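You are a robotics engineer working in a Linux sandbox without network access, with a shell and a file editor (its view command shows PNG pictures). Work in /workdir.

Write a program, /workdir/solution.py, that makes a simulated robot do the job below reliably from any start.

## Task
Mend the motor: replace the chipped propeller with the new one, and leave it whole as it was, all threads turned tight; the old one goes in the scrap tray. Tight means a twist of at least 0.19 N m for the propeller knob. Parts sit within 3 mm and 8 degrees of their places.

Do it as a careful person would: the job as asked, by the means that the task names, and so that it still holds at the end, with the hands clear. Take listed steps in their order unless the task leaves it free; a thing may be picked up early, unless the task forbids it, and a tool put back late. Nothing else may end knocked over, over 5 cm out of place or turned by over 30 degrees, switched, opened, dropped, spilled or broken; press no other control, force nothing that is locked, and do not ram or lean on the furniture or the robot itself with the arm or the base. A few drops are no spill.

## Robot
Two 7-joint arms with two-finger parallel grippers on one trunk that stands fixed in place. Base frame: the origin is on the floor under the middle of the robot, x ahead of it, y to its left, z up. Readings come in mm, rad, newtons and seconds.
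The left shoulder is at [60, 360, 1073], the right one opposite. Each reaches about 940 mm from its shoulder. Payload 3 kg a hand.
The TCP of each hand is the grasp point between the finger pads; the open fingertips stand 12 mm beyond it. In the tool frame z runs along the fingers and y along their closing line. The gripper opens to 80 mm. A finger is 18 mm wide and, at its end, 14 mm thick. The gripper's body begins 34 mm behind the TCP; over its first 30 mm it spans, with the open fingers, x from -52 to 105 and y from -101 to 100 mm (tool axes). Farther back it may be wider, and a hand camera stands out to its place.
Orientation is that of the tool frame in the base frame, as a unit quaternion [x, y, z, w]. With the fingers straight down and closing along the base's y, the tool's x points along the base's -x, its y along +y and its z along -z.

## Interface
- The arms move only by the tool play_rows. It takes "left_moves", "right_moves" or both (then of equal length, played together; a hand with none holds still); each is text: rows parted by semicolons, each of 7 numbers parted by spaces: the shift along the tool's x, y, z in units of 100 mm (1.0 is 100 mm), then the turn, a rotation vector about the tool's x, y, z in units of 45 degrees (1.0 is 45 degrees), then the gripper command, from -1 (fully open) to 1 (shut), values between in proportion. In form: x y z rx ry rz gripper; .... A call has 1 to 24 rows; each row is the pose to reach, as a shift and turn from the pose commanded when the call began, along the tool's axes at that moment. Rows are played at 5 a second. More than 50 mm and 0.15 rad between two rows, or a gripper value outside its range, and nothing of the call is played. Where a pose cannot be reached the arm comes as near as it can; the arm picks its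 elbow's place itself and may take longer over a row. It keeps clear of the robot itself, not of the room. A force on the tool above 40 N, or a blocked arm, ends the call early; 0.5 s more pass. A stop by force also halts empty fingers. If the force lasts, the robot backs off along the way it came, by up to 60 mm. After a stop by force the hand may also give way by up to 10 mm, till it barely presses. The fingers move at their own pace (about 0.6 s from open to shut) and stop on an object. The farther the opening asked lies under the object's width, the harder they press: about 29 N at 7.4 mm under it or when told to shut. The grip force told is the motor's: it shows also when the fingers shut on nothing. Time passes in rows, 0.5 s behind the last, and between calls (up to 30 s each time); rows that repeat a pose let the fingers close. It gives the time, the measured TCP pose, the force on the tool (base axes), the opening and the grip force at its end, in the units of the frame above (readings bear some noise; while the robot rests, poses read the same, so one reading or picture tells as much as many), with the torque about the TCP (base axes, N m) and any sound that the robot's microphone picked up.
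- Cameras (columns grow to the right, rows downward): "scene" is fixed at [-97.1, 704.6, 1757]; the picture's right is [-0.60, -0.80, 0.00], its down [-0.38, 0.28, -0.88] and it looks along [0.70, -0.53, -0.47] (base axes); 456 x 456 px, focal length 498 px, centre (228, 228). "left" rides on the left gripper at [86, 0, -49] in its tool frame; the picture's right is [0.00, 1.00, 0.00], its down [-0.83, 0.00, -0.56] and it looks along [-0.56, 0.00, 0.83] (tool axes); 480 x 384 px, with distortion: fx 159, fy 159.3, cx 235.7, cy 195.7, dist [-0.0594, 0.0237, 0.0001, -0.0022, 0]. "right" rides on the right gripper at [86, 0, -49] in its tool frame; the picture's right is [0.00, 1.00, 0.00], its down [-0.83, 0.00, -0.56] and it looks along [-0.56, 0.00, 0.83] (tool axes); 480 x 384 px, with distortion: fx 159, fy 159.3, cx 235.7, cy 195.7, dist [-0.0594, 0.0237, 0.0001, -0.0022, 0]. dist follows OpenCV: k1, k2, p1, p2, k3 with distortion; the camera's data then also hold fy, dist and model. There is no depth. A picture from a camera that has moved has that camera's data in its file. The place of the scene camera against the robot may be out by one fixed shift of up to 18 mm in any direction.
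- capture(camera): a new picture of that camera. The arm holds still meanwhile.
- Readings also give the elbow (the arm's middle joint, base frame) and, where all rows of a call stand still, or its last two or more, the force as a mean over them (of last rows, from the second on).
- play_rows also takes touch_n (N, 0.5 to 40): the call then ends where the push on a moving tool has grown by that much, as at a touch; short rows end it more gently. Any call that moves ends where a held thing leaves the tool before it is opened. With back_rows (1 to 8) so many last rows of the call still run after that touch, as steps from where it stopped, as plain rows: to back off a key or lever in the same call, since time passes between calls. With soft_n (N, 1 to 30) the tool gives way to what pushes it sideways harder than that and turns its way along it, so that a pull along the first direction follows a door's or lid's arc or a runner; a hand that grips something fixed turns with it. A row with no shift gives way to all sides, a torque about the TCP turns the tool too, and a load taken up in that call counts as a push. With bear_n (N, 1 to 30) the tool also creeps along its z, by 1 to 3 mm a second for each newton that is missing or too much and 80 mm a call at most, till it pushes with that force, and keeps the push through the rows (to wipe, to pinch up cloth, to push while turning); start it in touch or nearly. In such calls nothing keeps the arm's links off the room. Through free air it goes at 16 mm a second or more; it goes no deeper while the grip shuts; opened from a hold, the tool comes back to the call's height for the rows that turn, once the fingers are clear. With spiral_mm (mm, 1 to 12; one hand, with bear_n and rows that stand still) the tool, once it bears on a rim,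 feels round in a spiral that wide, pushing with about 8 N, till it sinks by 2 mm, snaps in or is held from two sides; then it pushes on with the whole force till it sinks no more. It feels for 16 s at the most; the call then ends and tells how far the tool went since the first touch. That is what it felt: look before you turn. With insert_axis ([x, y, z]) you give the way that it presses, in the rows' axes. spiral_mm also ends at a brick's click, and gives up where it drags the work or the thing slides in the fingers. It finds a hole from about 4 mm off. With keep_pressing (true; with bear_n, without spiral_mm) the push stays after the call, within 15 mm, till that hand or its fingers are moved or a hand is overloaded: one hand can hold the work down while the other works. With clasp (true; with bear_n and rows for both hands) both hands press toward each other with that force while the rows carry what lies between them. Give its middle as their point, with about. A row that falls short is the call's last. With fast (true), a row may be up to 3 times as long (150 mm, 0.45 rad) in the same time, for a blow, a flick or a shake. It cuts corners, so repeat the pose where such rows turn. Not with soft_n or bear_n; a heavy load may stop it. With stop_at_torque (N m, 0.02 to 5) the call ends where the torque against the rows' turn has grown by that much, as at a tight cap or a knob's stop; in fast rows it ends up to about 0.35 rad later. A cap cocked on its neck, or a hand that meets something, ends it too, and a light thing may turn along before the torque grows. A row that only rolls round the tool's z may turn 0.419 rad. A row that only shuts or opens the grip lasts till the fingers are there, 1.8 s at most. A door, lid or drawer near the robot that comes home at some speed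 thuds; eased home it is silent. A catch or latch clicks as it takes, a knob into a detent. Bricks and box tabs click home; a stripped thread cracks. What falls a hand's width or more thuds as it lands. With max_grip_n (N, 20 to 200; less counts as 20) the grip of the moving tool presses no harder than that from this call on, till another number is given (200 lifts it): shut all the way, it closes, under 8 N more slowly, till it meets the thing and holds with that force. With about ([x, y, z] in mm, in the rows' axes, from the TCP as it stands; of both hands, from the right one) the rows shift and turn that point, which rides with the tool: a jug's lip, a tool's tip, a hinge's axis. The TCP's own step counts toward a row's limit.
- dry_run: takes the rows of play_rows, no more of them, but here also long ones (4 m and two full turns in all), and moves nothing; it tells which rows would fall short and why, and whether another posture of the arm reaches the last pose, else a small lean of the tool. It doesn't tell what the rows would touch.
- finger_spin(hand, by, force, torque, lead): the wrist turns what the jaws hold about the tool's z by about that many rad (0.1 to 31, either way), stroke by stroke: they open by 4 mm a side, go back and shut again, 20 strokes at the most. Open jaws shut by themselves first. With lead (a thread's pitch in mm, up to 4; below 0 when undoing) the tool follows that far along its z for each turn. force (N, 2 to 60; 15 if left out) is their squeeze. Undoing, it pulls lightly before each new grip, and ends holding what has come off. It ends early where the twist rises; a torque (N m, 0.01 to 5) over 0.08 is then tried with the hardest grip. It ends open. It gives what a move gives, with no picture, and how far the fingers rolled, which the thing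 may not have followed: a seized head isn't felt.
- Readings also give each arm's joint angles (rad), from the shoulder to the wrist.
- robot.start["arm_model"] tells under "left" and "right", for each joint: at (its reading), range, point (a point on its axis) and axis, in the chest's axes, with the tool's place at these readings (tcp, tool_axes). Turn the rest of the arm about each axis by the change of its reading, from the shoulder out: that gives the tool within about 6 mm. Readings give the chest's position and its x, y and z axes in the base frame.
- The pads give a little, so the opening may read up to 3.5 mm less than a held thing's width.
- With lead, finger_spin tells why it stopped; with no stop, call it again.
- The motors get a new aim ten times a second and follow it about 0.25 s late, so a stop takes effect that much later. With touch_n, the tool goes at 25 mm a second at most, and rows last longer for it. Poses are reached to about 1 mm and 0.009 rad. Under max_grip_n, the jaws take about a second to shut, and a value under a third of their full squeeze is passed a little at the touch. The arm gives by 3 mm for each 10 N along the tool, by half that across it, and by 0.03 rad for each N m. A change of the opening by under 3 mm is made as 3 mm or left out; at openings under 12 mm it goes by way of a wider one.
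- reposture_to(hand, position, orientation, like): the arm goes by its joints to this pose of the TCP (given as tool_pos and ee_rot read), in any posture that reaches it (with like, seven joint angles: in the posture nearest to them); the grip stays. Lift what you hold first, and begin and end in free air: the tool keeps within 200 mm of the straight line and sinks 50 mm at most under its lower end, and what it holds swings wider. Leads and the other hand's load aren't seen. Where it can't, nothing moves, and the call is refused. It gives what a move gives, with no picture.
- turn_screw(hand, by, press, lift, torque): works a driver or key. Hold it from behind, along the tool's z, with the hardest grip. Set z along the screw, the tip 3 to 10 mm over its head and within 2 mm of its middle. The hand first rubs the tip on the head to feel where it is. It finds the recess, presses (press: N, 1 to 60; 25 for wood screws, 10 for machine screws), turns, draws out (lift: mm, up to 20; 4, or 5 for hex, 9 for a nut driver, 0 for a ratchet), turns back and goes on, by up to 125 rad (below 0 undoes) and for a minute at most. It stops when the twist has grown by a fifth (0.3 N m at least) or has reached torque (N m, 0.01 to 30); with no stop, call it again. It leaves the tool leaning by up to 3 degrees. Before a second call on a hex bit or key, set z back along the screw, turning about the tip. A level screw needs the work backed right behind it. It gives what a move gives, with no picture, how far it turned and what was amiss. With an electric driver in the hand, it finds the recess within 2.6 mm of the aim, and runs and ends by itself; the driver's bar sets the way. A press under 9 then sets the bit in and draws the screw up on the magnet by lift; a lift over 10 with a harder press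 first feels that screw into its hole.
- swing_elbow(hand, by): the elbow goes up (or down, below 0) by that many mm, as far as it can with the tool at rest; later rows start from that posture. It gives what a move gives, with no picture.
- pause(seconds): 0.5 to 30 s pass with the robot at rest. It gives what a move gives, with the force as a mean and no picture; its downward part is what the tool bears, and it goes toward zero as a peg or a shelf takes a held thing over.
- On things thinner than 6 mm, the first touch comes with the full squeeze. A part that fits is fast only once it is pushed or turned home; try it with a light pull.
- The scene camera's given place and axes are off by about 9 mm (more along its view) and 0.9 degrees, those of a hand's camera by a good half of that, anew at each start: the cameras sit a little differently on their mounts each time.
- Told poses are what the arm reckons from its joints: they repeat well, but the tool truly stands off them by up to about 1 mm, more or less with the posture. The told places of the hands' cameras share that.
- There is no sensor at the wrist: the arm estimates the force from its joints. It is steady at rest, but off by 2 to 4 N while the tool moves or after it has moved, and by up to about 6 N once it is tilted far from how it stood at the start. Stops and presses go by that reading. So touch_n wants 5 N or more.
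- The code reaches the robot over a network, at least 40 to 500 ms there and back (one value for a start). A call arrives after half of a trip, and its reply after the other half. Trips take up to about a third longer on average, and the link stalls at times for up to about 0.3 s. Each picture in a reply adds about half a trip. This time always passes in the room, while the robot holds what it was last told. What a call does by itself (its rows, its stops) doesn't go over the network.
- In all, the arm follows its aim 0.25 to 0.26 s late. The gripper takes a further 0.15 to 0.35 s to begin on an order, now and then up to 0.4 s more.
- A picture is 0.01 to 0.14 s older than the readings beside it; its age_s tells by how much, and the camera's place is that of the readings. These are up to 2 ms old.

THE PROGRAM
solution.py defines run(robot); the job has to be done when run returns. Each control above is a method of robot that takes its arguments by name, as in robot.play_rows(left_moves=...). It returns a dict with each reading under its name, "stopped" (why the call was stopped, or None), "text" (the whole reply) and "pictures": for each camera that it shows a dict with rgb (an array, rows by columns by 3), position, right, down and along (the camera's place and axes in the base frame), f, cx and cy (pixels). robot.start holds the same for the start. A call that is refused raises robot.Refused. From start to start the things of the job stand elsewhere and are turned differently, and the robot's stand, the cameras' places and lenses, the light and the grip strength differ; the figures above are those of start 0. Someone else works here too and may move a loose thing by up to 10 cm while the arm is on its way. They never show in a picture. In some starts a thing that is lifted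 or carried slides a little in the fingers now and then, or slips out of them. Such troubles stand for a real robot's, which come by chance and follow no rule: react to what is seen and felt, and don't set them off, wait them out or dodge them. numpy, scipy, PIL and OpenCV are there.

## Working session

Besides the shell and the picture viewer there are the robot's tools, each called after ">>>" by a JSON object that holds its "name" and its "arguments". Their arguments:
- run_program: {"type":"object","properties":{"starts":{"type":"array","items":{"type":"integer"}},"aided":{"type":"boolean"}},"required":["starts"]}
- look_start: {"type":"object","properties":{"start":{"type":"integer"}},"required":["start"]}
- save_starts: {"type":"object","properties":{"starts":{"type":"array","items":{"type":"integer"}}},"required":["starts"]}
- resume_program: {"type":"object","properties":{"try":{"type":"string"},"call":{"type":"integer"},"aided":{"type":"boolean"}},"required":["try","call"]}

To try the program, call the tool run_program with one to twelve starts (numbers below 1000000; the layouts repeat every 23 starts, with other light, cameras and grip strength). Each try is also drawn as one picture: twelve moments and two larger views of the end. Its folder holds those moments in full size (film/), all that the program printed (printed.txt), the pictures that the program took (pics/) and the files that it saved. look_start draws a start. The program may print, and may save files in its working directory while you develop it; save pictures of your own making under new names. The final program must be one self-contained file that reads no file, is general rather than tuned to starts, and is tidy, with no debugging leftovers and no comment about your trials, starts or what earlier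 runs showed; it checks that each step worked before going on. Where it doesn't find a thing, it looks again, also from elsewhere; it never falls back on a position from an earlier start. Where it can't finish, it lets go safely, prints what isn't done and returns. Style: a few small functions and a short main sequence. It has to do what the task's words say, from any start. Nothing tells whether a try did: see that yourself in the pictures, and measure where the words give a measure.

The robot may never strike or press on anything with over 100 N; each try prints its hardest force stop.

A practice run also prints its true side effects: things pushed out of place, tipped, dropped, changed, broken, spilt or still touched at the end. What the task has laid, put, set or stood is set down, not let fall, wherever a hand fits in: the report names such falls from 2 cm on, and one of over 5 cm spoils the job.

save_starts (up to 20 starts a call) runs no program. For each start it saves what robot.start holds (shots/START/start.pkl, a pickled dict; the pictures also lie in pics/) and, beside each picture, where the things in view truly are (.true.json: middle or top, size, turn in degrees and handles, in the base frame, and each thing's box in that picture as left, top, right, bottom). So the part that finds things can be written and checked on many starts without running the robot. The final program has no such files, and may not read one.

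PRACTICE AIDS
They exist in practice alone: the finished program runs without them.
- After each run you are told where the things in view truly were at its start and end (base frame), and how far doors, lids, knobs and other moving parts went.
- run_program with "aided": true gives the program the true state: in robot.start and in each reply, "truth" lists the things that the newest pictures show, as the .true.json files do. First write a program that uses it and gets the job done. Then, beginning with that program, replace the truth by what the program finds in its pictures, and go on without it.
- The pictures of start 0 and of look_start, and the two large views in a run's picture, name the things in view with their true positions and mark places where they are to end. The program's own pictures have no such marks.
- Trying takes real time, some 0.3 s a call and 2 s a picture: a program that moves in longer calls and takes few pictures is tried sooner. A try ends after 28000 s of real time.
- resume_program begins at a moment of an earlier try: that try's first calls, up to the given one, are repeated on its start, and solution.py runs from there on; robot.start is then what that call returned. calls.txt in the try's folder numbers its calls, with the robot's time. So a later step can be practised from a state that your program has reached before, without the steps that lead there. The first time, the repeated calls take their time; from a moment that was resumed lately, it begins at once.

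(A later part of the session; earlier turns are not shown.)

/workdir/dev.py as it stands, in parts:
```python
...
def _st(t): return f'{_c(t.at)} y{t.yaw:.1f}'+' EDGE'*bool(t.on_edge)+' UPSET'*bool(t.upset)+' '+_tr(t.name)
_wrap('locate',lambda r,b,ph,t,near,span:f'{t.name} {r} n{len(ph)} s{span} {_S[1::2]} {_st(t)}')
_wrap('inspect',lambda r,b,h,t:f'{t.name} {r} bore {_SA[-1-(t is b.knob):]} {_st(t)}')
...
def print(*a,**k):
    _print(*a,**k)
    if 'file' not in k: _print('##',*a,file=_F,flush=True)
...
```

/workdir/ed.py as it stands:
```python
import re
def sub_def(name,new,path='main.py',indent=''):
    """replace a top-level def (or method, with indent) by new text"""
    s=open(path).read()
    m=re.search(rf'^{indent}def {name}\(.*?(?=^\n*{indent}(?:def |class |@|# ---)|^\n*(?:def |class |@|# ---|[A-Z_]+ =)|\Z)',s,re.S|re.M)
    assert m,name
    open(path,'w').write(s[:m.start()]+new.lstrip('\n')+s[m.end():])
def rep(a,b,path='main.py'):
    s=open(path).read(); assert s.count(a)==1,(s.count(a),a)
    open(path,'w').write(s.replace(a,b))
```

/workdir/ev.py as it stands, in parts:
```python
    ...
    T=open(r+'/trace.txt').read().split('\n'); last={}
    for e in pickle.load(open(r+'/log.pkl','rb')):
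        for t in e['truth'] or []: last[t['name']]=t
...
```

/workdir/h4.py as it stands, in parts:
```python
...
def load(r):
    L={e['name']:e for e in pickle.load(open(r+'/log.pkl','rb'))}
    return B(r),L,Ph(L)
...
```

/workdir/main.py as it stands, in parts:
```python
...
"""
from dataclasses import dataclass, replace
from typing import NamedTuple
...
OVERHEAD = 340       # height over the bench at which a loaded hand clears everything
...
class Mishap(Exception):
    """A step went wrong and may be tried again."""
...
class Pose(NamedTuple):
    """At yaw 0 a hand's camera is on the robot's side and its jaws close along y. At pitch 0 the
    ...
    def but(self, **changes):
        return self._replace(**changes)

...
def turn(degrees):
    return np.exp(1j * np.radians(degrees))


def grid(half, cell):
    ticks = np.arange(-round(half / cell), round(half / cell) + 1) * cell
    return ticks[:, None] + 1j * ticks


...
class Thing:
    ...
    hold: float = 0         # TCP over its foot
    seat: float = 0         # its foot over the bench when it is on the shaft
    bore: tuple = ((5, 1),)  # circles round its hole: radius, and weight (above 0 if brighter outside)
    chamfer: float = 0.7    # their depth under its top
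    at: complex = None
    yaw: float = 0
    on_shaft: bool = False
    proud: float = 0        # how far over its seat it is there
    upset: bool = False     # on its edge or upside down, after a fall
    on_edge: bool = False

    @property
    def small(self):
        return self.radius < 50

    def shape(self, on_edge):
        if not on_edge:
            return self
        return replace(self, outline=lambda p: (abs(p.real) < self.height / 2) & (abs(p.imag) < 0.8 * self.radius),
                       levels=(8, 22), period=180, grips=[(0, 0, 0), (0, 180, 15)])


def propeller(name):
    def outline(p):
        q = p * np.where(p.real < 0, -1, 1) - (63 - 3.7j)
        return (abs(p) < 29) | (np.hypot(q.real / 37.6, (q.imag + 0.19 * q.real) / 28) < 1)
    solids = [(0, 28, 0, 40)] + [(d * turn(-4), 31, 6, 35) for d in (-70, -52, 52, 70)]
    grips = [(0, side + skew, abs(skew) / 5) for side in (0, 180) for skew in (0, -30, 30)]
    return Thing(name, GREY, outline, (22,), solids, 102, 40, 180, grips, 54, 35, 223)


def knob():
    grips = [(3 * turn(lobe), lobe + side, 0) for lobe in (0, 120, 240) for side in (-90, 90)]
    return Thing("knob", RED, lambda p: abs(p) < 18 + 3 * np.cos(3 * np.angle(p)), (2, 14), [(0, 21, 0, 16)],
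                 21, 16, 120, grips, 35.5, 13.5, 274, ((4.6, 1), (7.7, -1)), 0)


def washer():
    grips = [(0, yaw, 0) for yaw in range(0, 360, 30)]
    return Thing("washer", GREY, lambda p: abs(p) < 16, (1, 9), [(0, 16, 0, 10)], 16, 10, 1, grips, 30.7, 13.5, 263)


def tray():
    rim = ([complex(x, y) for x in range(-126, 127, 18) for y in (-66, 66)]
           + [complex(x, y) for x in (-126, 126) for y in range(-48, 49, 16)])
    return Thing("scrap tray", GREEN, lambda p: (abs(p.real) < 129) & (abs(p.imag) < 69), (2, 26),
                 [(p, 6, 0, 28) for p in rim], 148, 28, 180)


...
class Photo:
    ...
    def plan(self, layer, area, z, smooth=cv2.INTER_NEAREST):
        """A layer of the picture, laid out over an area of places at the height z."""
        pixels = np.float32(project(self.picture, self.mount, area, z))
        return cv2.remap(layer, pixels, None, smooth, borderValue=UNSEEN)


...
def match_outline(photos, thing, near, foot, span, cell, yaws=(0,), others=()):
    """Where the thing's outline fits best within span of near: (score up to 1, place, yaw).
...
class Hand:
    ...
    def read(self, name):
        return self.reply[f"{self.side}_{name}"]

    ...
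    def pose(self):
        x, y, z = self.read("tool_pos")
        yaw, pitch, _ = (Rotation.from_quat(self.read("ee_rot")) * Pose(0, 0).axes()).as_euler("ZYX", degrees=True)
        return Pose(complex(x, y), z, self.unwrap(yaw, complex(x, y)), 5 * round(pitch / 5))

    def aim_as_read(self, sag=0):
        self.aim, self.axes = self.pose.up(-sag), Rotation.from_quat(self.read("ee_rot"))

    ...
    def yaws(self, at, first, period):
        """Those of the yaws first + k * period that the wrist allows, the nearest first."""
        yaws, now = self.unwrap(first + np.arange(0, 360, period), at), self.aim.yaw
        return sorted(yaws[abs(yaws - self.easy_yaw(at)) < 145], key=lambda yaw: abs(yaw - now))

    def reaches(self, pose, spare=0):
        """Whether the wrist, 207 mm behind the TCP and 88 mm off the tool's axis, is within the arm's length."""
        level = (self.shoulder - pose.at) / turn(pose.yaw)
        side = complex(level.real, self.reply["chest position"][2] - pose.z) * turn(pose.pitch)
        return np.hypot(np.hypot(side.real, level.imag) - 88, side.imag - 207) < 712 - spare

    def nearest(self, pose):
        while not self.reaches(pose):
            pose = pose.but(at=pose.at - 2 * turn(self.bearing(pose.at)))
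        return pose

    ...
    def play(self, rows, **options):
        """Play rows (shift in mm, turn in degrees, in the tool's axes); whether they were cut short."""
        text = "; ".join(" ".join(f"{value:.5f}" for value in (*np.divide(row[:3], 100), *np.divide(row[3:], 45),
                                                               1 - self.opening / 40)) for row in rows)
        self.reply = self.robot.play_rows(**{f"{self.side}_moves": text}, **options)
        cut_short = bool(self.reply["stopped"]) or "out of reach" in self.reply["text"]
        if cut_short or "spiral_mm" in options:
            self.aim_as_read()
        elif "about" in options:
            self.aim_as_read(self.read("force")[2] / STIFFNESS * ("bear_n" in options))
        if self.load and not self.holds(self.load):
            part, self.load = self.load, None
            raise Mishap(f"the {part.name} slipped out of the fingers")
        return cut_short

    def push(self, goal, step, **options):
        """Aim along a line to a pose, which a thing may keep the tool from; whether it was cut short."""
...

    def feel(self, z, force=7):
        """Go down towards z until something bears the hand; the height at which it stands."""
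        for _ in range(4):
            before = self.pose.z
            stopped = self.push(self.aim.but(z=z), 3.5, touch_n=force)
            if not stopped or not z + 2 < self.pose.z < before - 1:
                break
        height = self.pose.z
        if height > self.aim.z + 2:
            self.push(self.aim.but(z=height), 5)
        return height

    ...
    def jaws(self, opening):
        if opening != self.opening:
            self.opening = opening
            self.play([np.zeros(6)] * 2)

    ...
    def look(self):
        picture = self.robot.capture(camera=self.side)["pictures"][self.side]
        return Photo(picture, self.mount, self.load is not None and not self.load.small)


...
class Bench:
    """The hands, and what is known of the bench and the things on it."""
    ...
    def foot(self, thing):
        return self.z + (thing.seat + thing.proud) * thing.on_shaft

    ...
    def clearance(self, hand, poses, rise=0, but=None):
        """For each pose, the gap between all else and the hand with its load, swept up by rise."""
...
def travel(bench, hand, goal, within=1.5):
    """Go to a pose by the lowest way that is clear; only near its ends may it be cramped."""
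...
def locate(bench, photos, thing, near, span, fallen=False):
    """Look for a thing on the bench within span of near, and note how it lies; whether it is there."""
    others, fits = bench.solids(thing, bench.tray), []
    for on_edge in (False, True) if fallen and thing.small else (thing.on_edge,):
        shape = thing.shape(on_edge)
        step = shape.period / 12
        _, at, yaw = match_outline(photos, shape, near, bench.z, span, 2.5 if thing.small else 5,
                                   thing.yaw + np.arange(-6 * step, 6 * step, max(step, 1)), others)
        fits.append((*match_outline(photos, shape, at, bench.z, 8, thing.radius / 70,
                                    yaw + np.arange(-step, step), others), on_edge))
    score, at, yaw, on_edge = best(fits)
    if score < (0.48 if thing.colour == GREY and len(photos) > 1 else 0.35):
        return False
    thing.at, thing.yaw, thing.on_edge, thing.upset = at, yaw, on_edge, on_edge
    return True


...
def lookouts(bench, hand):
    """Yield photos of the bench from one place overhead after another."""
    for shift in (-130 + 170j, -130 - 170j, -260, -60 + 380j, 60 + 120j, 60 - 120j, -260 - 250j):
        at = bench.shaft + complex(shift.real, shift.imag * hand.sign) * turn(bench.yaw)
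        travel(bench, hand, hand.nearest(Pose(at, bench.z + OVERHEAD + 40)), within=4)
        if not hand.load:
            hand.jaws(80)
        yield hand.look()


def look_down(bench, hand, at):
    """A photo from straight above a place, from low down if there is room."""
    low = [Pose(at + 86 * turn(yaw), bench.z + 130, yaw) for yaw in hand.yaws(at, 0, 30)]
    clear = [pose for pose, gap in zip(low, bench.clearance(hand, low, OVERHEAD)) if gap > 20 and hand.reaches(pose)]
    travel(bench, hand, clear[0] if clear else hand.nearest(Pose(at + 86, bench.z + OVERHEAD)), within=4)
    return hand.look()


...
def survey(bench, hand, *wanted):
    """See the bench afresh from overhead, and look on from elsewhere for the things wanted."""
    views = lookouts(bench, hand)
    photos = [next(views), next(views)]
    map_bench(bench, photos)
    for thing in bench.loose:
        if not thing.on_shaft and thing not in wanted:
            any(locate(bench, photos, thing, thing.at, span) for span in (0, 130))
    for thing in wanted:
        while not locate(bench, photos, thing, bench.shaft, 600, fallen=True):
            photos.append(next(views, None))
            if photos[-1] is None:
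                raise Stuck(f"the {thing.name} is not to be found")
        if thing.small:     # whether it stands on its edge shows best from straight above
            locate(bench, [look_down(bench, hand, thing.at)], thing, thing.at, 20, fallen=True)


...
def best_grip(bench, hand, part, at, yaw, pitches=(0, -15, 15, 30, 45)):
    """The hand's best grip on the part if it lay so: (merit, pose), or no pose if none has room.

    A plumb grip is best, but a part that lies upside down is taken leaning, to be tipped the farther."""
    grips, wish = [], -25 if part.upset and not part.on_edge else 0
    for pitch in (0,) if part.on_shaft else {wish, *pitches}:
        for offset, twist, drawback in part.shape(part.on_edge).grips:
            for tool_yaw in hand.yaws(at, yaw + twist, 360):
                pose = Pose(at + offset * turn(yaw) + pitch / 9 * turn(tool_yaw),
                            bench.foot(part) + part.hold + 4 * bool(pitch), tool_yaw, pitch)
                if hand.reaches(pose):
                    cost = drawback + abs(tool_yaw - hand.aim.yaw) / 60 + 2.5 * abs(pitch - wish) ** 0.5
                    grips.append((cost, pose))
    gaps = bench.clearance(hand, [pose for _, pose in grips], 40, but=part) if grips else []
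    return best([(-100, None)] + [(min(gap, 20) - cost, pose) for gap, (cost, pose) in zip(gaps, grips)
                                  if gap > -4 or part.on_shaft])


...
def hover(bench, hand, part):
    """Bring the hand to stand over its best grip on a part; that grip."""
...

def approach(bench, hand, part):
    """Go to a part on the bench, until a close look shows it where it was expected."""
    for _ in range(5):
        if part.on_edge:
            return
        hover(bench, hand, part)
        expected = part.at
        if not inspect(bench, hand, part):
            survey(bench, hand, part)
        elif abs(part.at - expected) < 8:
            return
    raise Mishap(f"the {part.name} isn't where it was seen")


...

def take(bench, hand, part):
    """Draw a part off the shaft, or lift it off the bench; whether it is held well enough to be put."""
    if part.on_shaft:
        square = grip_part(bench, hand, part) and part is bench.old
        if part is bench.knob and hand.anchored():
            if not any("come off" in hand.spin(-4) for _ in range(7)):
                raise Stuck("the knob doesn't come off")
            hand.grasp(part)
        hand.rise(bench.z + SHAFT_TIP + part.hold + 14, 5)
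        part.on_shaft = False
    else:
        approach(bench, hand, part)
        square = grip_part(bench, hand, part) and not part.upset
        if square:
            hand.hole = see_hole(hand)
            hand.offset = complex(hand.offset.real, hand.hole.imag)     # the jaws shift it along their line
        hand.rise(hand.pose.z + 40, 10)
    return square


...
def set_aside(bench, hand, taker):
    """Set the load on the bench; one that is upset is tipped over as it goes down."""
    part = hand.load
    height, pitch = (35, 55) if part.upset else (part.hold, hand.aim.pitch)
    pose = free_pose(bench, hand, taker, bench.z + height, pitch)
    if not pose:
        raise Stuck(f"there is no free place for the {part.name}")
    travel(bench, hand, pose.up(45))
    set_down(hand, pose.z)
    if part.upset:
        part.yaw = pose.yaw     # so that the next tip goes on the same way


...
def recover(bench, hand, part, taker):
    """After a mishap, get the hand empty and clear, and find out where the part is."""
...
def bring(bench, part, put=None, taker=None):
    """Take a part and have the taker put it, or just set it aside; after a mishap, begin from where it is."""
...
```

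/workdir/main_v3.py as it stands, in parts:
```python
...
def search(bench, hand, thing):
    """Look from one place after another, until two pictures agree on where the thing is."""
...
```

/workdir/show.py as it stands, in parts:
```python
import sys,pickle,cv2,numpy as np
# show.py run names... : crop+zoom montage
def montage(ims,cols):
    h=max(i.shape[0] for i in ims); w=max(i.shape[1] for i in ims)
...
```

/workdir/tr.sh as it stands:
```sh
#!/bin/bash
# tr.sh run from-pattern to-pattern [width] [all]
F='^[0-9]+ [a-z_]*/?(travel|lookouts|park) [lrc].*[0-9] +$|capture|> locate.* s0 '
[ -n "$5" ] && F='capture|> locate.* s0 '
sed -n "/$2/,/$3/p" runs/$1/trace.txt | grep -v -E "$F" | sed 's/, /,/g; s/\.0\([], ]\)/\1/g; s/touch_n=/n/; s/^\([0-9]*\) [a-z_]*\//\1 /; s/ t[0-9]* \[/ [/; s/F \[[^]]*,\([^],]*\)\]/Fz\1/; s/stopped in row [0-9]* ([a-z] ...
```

```bash
cd /workdir && cat > e1.py <<'EOF'
from ed import *
rep("102, 40, 180, grips, 54, 35, 223)","102, 40, 180, grips, 54, 33, 223)")
rep("bench.foot(part) + part.hold + 4 * bool(pitch), tool_yaw, pitch)","bench.foot(part) + part.hold + abs(pitch) / 9, tool_yaw, pitch)")
sub_def('shape','''
    def shape(self, on_edge):
        """The thing as it shows and can be gripped, lying flat or standing on its edge."""
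        def outline(p):
            hub = (abs(p.real) < self.width / 2) & (abs(p.imag) < self.height / 2)
            return hub | (abs(p.real) < 0.7 * self.radius) & (abs(p.imag) < 3)
        grips = [(0, 90, 0), (0, -90, 15)] if self.small else [(0, 0, 0), (0, 180, 0)]
        levels = (self.width / 2 - 7, self.width / 2 + 5)
        return replace(self, outline=outline, levels=levels, period=180, grips=grips) if on_edge else self
''',indent='    ')
rep("        part.yaw = pose.yaw     # so that","        part.yaw = pose.yaw - 90    # so that")
rep("""        fits.append((*match_outline(photos, shape, at, bench.z, 8, thing.radius / 70,
                                    yaw + np.arange(-step, step), others), on_edge))
""","""        score, at, yaw = match_outline(photos, shape, at, bench.z, 8, thing.radius / 70,
                                       yaw + np.arange(-step, step), others)
        fits.append((score - 0.2 * (on_edge and not thing.small), at, yaw, on_edge))    # a blade looks like a hub
""")
rep("(False, True) if fallen and thing.small else","(False, True) if fallen else")
rep("""    upset: bool = False     # on its edge or upside down, after a fall
""","""    fallen: bool = False
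    upset: bool = False     # on its edge or upside down, after a fall
""")
rep("""            part, self.load = self.load, None
            raise Mishap(f"the {part.name} slipped""","""            part, self.load = self.load, None
            part.fallen = True
            raise Mishap(f"the {part.name} slipped""")
rep("bench.shaft, 600, fallen=True):","bench.shaft, 600, thing.fallen):")
rep("""        if thing.small:     # whether it stands on its edge shows best from straight above
            locate(bench, [look_down(bench, hand, thing.at)], thing, thing.at, 20, fallen=True)
""","""        if thing.fallen:    # whether it stands on its edge shows best from straight above
            locate(bench, [look_down(bench, hand, thing)], thing, thing.at, thing.radius, fallen=True)
""")
sub_def('look_down','''
def look_down(bench, hand, part):
    """A photo from straight above a part; of a small one from low down, if there is room."""
    low = [Pose(part.at + 86 * turn(yaw), bench.z + 130, yaw) for yaw in hand.yaws(part.at, 0, 30)]
    clear = [pose for pose, gap in zip(low, bench.clearance(hand, low, OVERHEAD))
             if gap > 20 and hand.reaches(pose) and part.small]
    travel(bench, hand, clear[0] if clear else hand.nearest(Pose(part.at + 60, bench.z + OVERHEAD)), within=4)
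    return hand.look()
''')
rep('''def take(bench, hand, part):''','''def topple(bench, hand, part):
    """Push a propeller that lies on its side over onto its foot: that end of the hub has a notch."""
    hover(bench, hand, part)
    photo = hand.look()
    strips = part.at + (np.arange(-15, 16) + np.array([[-16j], [0], [16j]])) * turn(part.yaw)
    right, middle, left = photo.plan(np.float32(photo.picture["rgb"][..., 1]), strips, bench.z + 54)
    way = turn(part.yaw + (90 if np.std(left - middle) > np.std(right - middle) else -90))
    hand.feel(bench.z + 54)
    hand.push(hand.aim.but(at=part.at + 55 * way), 4, touch_n=12)


def take(bench, hand, part):''')
rep("""        approach(bench, hand, part)
        square""","""        approach(bench, hand, part)
        if part.on_edge and not part.small:
            topple(bench, hand, part)
            raise Mishap(f"the {part.name} lay on its side")
        square""")
rep("""        travel(bench, hand, hand.nearest(Pose(at, bench.z + OVERHEAD + 40)), within=4)
        if not hand.load:
            hand.jaws(80)
""","""        travel(bench, hand, hand.nearest(Pose(at, bench.z + OVERHEAD + 40)), within=4)
        hand.raise_elbow()
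        if not hand.load:
            hand.jaws(80)
""")
rep('''    def feel(self, z, force=7):''','''    def raise_elbow(self):
        """The elbow drifts aside over many moves, until the shoulder runs out of range."""
        if abs(self.read("joint angles")[2]) > 0.9:
            self.reply = self.robot.swing_elbow(hand=self.side, by=150)
            self.aim_as_read()

    def feel(self, z, force=7):''')
EOF
python3 e1.py; cat > x2.py <<'EOF'


def run(robot):
    b = Bench(robot)
    b.z, b.shaft, b.yaw = ZZ
    for h, m in zip(b.hands, MM): h.mount[:] = m
    b.tray.at, b.tray.yaw = 610-101j, -96
    b.old.at, b.old.yaw = 612-100j, -92
    b.new.at, b.new.yaw = 694+454j, -25
    b.knob.at, b.washer.at = 592+299j, 531+275j
    b.new.fallen = True
    b.worker.opening = 0
    try:
        recover(b, b.worker, b.new, b.worker)
        bring(b, b.new, fit_propeller)
        print("all done")
    except (Mishap, Stuck, robot.Refused) as trouble:
        print("Stopped", trouble)
EOF
python3 - <<'EOF'
import pickle,glob,numpy as np
d=pickle.load(open('/workdir/runs/022_start59/bench.pkl','rb'))
s=open('/workdir/x2.py').read().replace('ZZ',f"{float(d['z'])}, {complex(d['shaft'])}, {float(d['yaw'])}").replace('MM',str([m.tolist() for m in d['mounts']]))
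open('/workdir/x2.py','w').write(s)
o=[]
for r in sorted(glob.glob('/workdir/runs/02[12]*')):
    L=pickle.load(open(r+'/log.pkl','rb')); q=np.abs([e['rep'][e['side']+'_joint angles'] for e in L]).max(0); o.append(f'{q[0]:.1f}/{q[2]:.1f}')
print(o)
EOF
cat main.py x2.py dev.py > solution.py; python3 -m pyflakes main.py
```

```text
['0.7/1.0', '0.7/0.6', '2.0/2.0', '0.7/0.6', '0.7/1.1', '0.7/0.5', '0.6/0.6', '0.6/0.8', '0.6/0.7', '0.7/0.6', '0.6/0.6', '0.7/1.2', '2.0/2.5', '0.7/0.6', '0.7/0.8', '0.7/0.8', '0.6/0.6', '0.7/0.6', '0.7/0.7', '0.7/0.7', '0.7/0.7', '0.7/0.7', '2.6/2.0', '0.6/0.6']
python3.13: No module named pyflakes
```

>>> {"name": "resume_program", "arguments": {"try": "022_start59", "call": 217, "aided": true}}

```text
start 59: the program crashed; ended at 658 s after 7 calls; force stops 0; side effects: none; picture: runs/023_start59/film.png
truly, at the start (base frame, mm): new propeller middle [694.0, 454.0, 760.0], turned -25.0 degrees; anode washer middle [699.0, 127.0, 1008.0], turned -84.0 degrees; propeller knob middle [700.0, 124.0, 1022.0], turned -84.0 degrees; chipped propeller middle [699.0, 127.0, 983.0], turned -84.0 degrees; scrap tray top [610.0, -101.0, 744.0], turned -96.0 degrees
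truly, at the end (base frame, mm): new propeller middle [659.0, 416.0, 769.0], turned -48.0 degrees; anode washer middle [531.0, 275.0, 745.0], turned -107.0 degrees; propeller knob middle [592.0, 299.0, 748.0], turned -2.0 degrees; chipped propeller middle [612.0, -100.0, 764.0], turned -92.0 degrees; scrap tray top [610.0, -101.0, 744.0], turned -96.0 degrees; scrap tray middle [610.0, -101.0, 754.0], turned -96.0 degrees
Traceback (most recent call last):
  File "solution.py", line 1113, in run
    try: _run(_Proxy(robot))
         ~~~~^^^^^^^^^^^^^^^
  File "solution.py", line 1047, in run
    recover(b, b.worker, b.new, b.worker)
    ~~~~~~~^^^^^^^^^^^^^^^^^^^^^^^^^^^^^^
  File "solution.py", line 958, in recover
    survey(bench, hand, part)
    ~~~~~~^^^^^^^^^^^^^^^^^^^
  File "solution.py", line 680, in survey
    while not locate(bench, photos, thing, bench.shaft, 600, thing.fallen):
              ~~~~~~^^^^^^^^^^^^^^^^^^^^^^^^^^^^^^^^^^^^^^^^^^^^^^^^^^^^^^
  File "solution.py", line 1086, in _g
    r=f(*a,**k); _p('  >',name,say(r,*a)); return r
                               ~~~^^^^^^
TypeError: <lambda>() takes 6 positional arguments but 7 were given
```

```bash
cd /workdir && sed -i 's/lambda r,b,ph,t,near,span:/lambda r,b,ph,t,near,span,*a:/' dev.py && cat main.py x2.py dev.py > solution.py; cut -c1-250 runs/023_start59/trace.txt | head -7; python3 - <<'EOF'
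import pickle
for e in pickle.load(open('/workdir/runs/023_start59/log.pkl','rb')): print(e['name'],e['rep']['left_joint angles'],e['rep']['left_elbow'])
for r in ('021_start39','022_start49'):
    print(r,[(e['name'],e['who'][-9:],e['rep'][e['side']+'_joint angles'][:3]) for e in pickle.load(open(f'/workdir/runs/{r}/log.pkl','rb')) if abs(e['rep'][e['side']+'_joint angles'][2])>1][:8])
EOF
```

```text
1 recover l t651 [746.0, 252.9, 1120.7] y0.2 F [-1.1, -0.3, 0.7] Tz 0.2 w 70.9 0.2   
2 lookouts/travel l t652 [552.0, 282.3, 1119.5] y0.1 F [1.9, 0.9, -1.7] Tz 0.18 w 70.9 0.1   
3 survey/lookouts l t654 [552.3, 282.3, 1120.0] y-0.0 F [-0.1, 0.0, 1.6] Tz 0.18 w 70.9 0.1  ['left hand out of reach, approached as far as the arm can: row 1'] 
4 survey/lookouts l t655 [552.4, 282.5, 1120.0] y-0.0 F [0.0, 0.2, 1.5] Tz 0.17 w 79.9 0.0   
5 survey/lookouts capture left
6 lookouts/travel l t658 [587.1, -54.9, 1120.4] y0.1 F [0.0, 2.1, 0.2] Tz 0.21 w 79.9 0.1   
7 survey/lookouts capture left
5 [1.176, -0.319, -0.929, 2.142, -0.276, 1.206, 0.374] [100.9, 434.1, 1388.0]
7 [1.241, 0.461, -0.738, 1.433, 0.305, 1.367, 0.496] [176.0, 192.9, 1329.2]
021_start39 [('184', '/lookouts', [-1.014, -0.309, 1.145]), ('186', '/lookouts', [-1.534, -0.62, 1.991]), ('188', 'look_down', [-2.014, -0.668, 2.03])]
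022_start49 [('112', '/see_hole', [-0.283, 0.656, 1.012]), ('129', 'h/inspect', [-1.852, -0.55, 2.412]), ('134', '/see_hole', [-1.939, -0.654, 2.517]), ('138', '/see_hole', [-1.97, -0.658, 2.135]), ('153', 'h/inspect', [-1.775, -0.625, 2.238]), ('158', '/see_hole', [-1.876, -0.728, 2.353]), ('162', '/see_hole', [-2.026, -0.614, 2.229]), ('178', 'fit_knob', [-1.822, -0.951, 1.733])]
```

>>> {"name": "resume_program", "arguments": {"try": "022_start59", "call": 217, "aided": true}}

```text
start 59: the program ran to its end; ended at 688 s after 19 calls; force stops 0; side effects: none; picture: runs/024_start59/film.png
truly, at the start (base frame, mm): new propeller middle [694.0, 454.0, 760.0], turned -25.0 degrees; anode washer middle [699.0, 127.0, 1008.0], turned -84.0 degrees; propeller knob middle [700.0, 124.0, 1022.0], turned -84.0 degrees; chipped propeller middle [699.0, 127.0, 983.0], turned -84.0 degrees; scrap tray top [610.0, -101.0, 744.0], turned -96.0 degrees
truly, at the end (base frame, mm): new propeller middle [659.0, 416.0, 769.0], turned -48.0 degrees; anode washer middle [531.0, 275.0, 745.0], turned -107.0 degrees; propeller knob middle [592.0, 299.0, 748.0], turned -2.0 degrees; chipped propeller middle [612.0, -100.0, 764.0], turned -92.0 degrees; scrap tray top [610.0, -101.0, 744.0], turned -96.0 degrees; scrap tray middle [610.0, -101.0, 754.0], turned -96.0 degrees
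Stopped the left hand fell short
```

```bash
cd /workdir && ./tr.sh 024_start59 '^1 ' XXX 170 all | grep -v "knob\|washer\|chipped\|tray" | head -24; python3 - <<'EOF'
import pickle
for e in pickle.load(open('/workdir/runs/024_start59/log.pkl','rb')): print(e['name'],e['rep']['left_joint angles'],e['rep']['left_elbow'])
for e in pickle.load(open(f'/workdir/runs/022_start49/log.pkl','rb')):
    if 100<int(e['name'])<140: print(e['name'],e['side'],e['rep'][e['side']+'_tool_pos'],e['rep'][e['side']+'_joint angles'],e['rep'][e['side']+'_elbow'])
EOF
```

```text
1 recover l [746,252.9,1120.7] y0.2 Fz0.7 w 70.9 0.2 
2 travel l [552,282.3,1119.5] y0.1 Fz-1.7 w 70.9 0.1 
3 lookouts l [552.3,282.3,1120] y-0 Fz1.6 w 70.9 0.1 ['left hand out of reach,approached as far as the arm can: row 1'] 
4 lookouts l [552.4,282.5,1120] y-0 Fz1.5 w 79.9 0 
6 travel l [587.1,-54.9,1120.4] y0.1 Fz0.2 w 79.9 0.1 
 > locate new propeller False n2 s600 [0.29,0.59] (694,454.0) y-25 T[659,416,769] y-48 t88
8 travel l [439.6,99.9,1119.9] y0 Fz-0.2 w 79.9 0 
 > locate new propeller False n3 s600 [0.36,0.62] (694,454.0) y-25 T[659,416,769] y-48 t88
10 travel l [600.2,498.7,1120.3] y-0 Fz-1.7 w 79.9 0 
11 lookouts l [600.1,498.3,1119.9] y-0 Fz-0.5 w 79.9 0.1 ['left hand out of reach,approached as far as the arm can: row 1'] 
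 > locate new propeller False n4 s600 [0.36,0.62] (694,454.0) y-25 T[659,416,769] y-48 t88
13 travel l [745.7,252.1,1120.3] y0.1 Fz-0.2 w 79.9 0 
14 lookouts l [746.5,252.2,1120.2] y-0 Fz-2 w 79.9 0 ['left hand out of reach,approached as far as the arm can: row 1'] 
 > locate new propeller False n5 s600 [0.36,0.62] (694,454.0) y-25 T[659,416,769] y-48 t88
16 travel l [737.6,100.1,1119.7] y-0.1 Fz-0.3 w 79.9 0 ['left hand out of reach,approached as far as the arm can: row 5 (row 5: joint 1 at its end (1 is at the shoulder);
17 travel l [737.3,98.8,1119.8] y-0.2 Fz-0.3 w 79.9 0.1 ['left hand out of reach,approached as far as the arm can: row 1 (row 1: joint 1 at its end (1 is at the shoulder)
18 travel l [737.6,97.6,1120.2] y-0.2 Fz0 w 79.9 0 ['left hand out of reach,approached as far as the arm can: row 1 (row 1: joint 1 at its end (1 is at the shoulder); sho
19 travel l [736.6,96.7,1120] y-0.2 Fz2.1 w 79.9 0.1 ['left hand out of reach,approached as far as the arm can: row 1 (row 1: joint 1 at its end (1 is at the shoulder); s
## Stopped the left hand fell short
cpu 17.297028342
5 [1.176, -0.319, -0.929, 2.142, -0.276, 1.206, 0.374] [100.9, 434.1, 1388.0]
7 [1.241, 0.461, -0.738, 1.433, 0.305, 1.367, 0.496] [176.0, 192.9, 1329.2]
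9 [1.398, -0.408, -0.71, 2.262, -0.279, 1.208, 0.831] [101.0, 435.9, 1387.8]
12 [1.335, -0.117, -1.541, 1.941, -0.122, 1.21, -0.162] [132.1, 413.1, 1386.8]
15 [2.768, -0.569, -2.391, 1.288, -0.377, 1.428, 0.349] [286.0, 388.2, 1307.1]
101 right [591.5, 182.0, 814.6] [0.309, 1.199, 0.822, 1.14, -0.852, 1.136, -0.763] [342.0, -207.0, 1136.2]
106 right [590.8, 180.1, 774.4] [0.328, 1.258, 0.785, 1.119, -0.866, 1.086, -0.771] [343.1, -201.9, 1115.0]
112 right [679.0, -63.1, 1079.5] [-0.283, 0.656, 1.012, 1.426, -0.557, 1.361, -0.681] [298.0, -355.9, 1296.8]
129 right [500.0, -142.4, 793.6] [-1.852, -0.55, 2.412, 2.356, 0.82, 0.496, -1.545] [173.1, -166.1, 1310.2]
134 right [503.9, -142.8, 754.3] [-1.939, -0.654, 2.517, 2.299, 0.939, 0.456, -1.623] [194.0, -147.8, 1282.9]
138 right [678.7, -62.2, 1080.4] [-1.97, -0.658, 2.135, 1.415, 0.557, 1.37, -1.269] [213.1, -177.0, 1296.1]
```

```bash
cd /workdir && cat > e1.py <<'EOF'
from ed import *
sub_def('raise_elbow','''
    def unwind(self):
        """Joints 1 and 3 may wind against each other until their range runs out; undo that, in free air."""
        first, _, third, *rest = self.read("joint angles")
        if abs(first) > 1.1:
            with suppress(self.robot.Refused):
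                self.reply = self.robot.reposture_to(hand=self.side, position=self.read("tool_pos"),
                                                     orientation=self.read("ee_rot"), like=[first + third, 0, 0, *rest])
            self.aim_as_read()
''',indent='    ')
rep("hand.raise_elbow()","hand.unwind()")
rep("from dataclasses","from contextlib import suppress\nfrom dataclasses")
rep("levels = (self.width / 2 - 7, self.width / 2 + 5)","levels = (8, 22) if self.small else (29,)")
rep("score - 0.2 * (on_edge","score - 0.15 * (on_edge")
EOF
python3 e1.py; cat main.py x2.py dev.py > solution.py
```

```text
(no output)
```

>>> {"name": "resume_program", "arguments": {"try": "022_start59", "call": 217, "aided": true}}

```text
start 59: the program ran to its end; ended at 1180 s after 209 calls; force stops 0; side effects: none; picture: runs/025_start59/film.png
truly, at the start (base frame, mm): new propeller middle [694.0, 454.0, 760.0], turned -25.0 degrees; anode washer middle [699.0, 127.0, 1008.0], turned -84.0 degrees; propeller knob middle [700.0, 124.0, 1022.0], turned -84.0 degrees; chipped propeller middle [699.0, 127.0, 983.0], turned -84.0 degrees; scrap tray top [610.0, -101.0, 744.0], turned -96.0 degrees
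truly, at the end (base frame, mm): new propeller middle [815.0, 500.0, 769.0], turned -65.0 degrees; anode washer middle [531.0, 275.0, 745.0], turned -107.0 degrees; propeller knob middle [592.0, 299.0, 748.0], turned -2.0 degrees; chipped propeller middle [612.0, -100.0, 764.0], turned -92.0 degrees; scrap tray top [610.0, -101.0, 744.0], turned -96.0 degrees; propeller leaflet middle [970.0, 465.0, 873.0], turned -84.0 degrees
Trying again: the new propeller lay on its side.
Trying again: the new propeller lay on its side.
Trying again: the new propeller lay on its side.
Trying again: the new propeller lay on its side.
Trying again: the new propeller lay on its side.
Trying again: the new propeller lay on its side.
Trying again: the left hand can't get at the new propeller.
Trying again: the left hand can't get at the new propeller.
Trying again: the left hand can't get at the new propeller.
Trying again: the new propeller lay on its side.
Trying again: the left hand can't get at the new propeller.
Trying again: the left hand can't get at the new propeller.
Trying again: the left hand can't get at the new propeller.
Trying again: the left hand can't get at the new propeller.
Trying again: the left hand can't get at the new propeller.
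Trying again: the left hand can't get at the new propeller.
Stopped too many tries with the new propeller
```

```bash
cd /workdir && ./tr.sh 025_start59 '^1 ' XXX 150 all | grep -v "knob\|washer\|chipped\|tray" | head -50; python3 - <<'EOF'
import pickle
print([(e['name'],e['rep']['left_joint angles'][:3]) for e in pickle.load(open('/workdir/runs/025_start59/log.pkl','rb'))][:8])
EOF
```

```text
1 recover l [746,252.9,1120.7] y0.2 Fz0.7 w 70.9 0.2 
2 travel l [552,282.3,1119.5] y0.1 Fz-1.7 w 70.9 0.1 
3 lookouts l [551.8,282.3,1120] y0.1 Fz1 w 70.9 0.1 
4 lookouts l [552.1,282.5,1119.8] y0.1 Fz0.9 w 79.9 0 
6 travel l [588.2,-56.1,1119.8] y0.3 Fz-0.3 w 79.9 0.2 
 > locate new propeller False n2 s600 [0.29,0.6] (694,454.0) y-25 T[659,416,769] y-48 t88
8 travel l [440.2,99.2,1119.8] y0.2 Fz-1.1 w 79.9 0 
 > locate new propeller True n3 s600 [0.36,0.63] (660.8,419.7) y-113 EDGE UPSET T[659,416,769] y-48 t88
10 travel l [720.6,419.8,1080.6] y0.2 Fz0.3 w 79.9 0 
 > locate new propeller True n1 s102 [0,0.86] (659.3,416.1) y-51 EDGE UPSET T[659,416,769] y-48 t88
12 travel l [659.3,416.2,813.2] y-50.9 Fz1.2 w 79.9 0.1 
 > hover new propeller (659.3,416.1) y-51 p0 gap 61
14 topple l [659.5,416.5,794] y-50.8 Fz0.5 w 79.9 0.1 n7 
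15 topple l [617,381.4,794.1] y-50.9 Fz1.6 w 79.9 0.2 n12 
## Trying again: the new propeller lay on its side.
16 recover l [616.9,381.7,818.3] y-50.8 Fz-2.5 w 79.9 0.1 
17 travel l [551.7,282.7,1120] y0 Fz0 w 79.9 0.1 
19 travel l [587.5,-56.4,1119.6] y0 Fz0.5 w 79.9 0 
 > locate new propeller False n2 s600 [0.27,0.61] (659.3,416.1) y-51 EDGE UPSET T[637,398,769] y-51 t88
21 travel l [440.2,100.1,1119.9] y0 Fz-1.1 w 79.9 0.1 
 > locate new propeller False n3 s600 [0.37,0.62] (659.3,416.1) y-51 EDGE UPSET T[637,398,769] y-51 t88
23 travel l [599.7,498.7,1120.1] y-0 Fz-0.4 w 79.9 0 
 > locate new propeller True n4 s600 [0.37,0.68] (635.8,400.3) y-56 EDGE UPSET T[637,398,769] y-51 t88
25 travel l [695.6,400.1,1080.3] y0 Fz-1.1 w 79.9 0.1 
 > locate new propeller True n1 s102 [-0.02,0.84] (635.8,398.8) y-53 EDGE UPSET T[637,398,769] y-51 t88
27 travel l [635.5,399.7,813.3] y-53.1 Fz0.4 w 79.9 0.1 
 > hover new propeller (635.8,398.8) y-53 p0 gap 44
29 topple l [635.6,398.6,793.6] y-53.1 Fz0.8 w 79.9 0.1 n7 
30 topple l [679.8,431.5,794.2] y-53 Fz0.4 w 79.9 0.2 n12 
## Trying again: the new propeller lay on its side.
31 recover l [679.4,431.9,818] y-53 Fz-1.7 w 79.9 0 
32 travel l [552.5,282.8,1120.4] y0 Fz-2.1 w 79.9 0.1 
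34 travel l [588.5,-55,1120.1] y-0.1 Fz-2.3 w 79.9 0 
 > locate new propeller False n2 s600 [0.3,0.59] (635.8,398.8) y-53 EDGE UPSET T[665,418,769] y-53 t88
36 travel l [441,99.1,1119.5] y-0.1 Fz0.6 w 79.9 0 
 > locate new propeller False n3 s600 [0.38,0.62] (635.8,398.8) y-53 EDGE UPSET T[665,418,769] y-53 t88
38 travel l [599.9,498.8,1120] y-0.1 Fz0.4 w 79.9 0 
 > locate new propeller False n4 s600 [0.38,0.62] (635.8,398.8) y-53 EDGE UPSET T[665,418,769] y-53 t88
40 travel l [746.1,253.2,1120.1] y-0.1 Fz-1.1 w 79.9 0.1 
 > locate new propeller True n5 s600 [0.38,0.78] (664.3,423.2) y-53 EDGE UPSET T[665,418,769] y-53 t88
42 travel l [724.3,422.2,1079.7] y-0.1 Fz1.8 w 79.9 0.2 
 > locate new propeller True n1 s102 [0.02,0.86] (662.9,419.7) y-55 EDGE UPSET T[665,418,769] y-53 t88
44 travel l [662.5,419.5,812.9] y-54.9 Fz-0.4 w 79.9 0 
 > hover new propeller (662.9,419.7) y-55 p0 gap 65
46 topple l [662.6,419.4,794.3] y-54.8 Fz1 w 79.9 0 n7 
47 topple l [707.6,451.6,794.2] y-54.8 Fz1 w 79.9 0.2 n12 
## Trying again: the new propeller lay on its side.
48 recover l [707.5,450.9,818.4] y-54.8 Fz-0.4 w 79.9 0 
49 travel l [552.4,282,1120] y0 Fz-0.8 w 79.9 0.2 
51 travel l [587.3,-56.5,1119.9] y-0.1 Fz-0.7 w 79.9 0.1 
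[('5', [0.534, -0.199, -0.354]), ('7', [0.735, 0.377, -0.084]), ('9', [0.744, -0.3, -0.131]), ('11', [0.33, 0.396, -0.508]), ('13', [0.176, 0.576, -0.267]), ('18', [0.515, -0.194, -0.337]), ('20', [0.719, 0.375, -0.065]), ('22', [0.738, -0.302, -0.127])]
```

```bash
cd /workdir && cat > c6.py <<'EOF'
from h4 import *
from show import montage
ims=[]
for r in sys.argv[1:]:
  b,L,P=load('runs/'+r); tr=open(f'runs/{r}/trace.txt').read().split('\n')
  for k,e in L.items():
    if 'topple' in e['who']:
        i=[i for i,l in enumerate(tr) if l.startswith(k+' ')][0]; m=re.search(r'\(([-\d.]+),([-\d.]+)\) y(-?\d+)',[l for l in tr[:i] if 'hover' in l][-1]); at=complex(float(m[1]),float(m[2])); y=float(m[3])
        im=P[k].plan(P[k].picture['rgb'],at+grid(35,.5)*turn(y),794,cv2.INTER_CUBIC); im=np.uint8(255*(im/255)**.7)
        im[70,::8]=(255,0,0); cv2.putText(im,k,(3,12),0,.4,(255,255,0)); ims.append(im)
cv2.imwrite('v/a.png',montage(ims,7)[...,::-1])
EOF
python3 c6.py 025_start59
```

```text
(no output)
```

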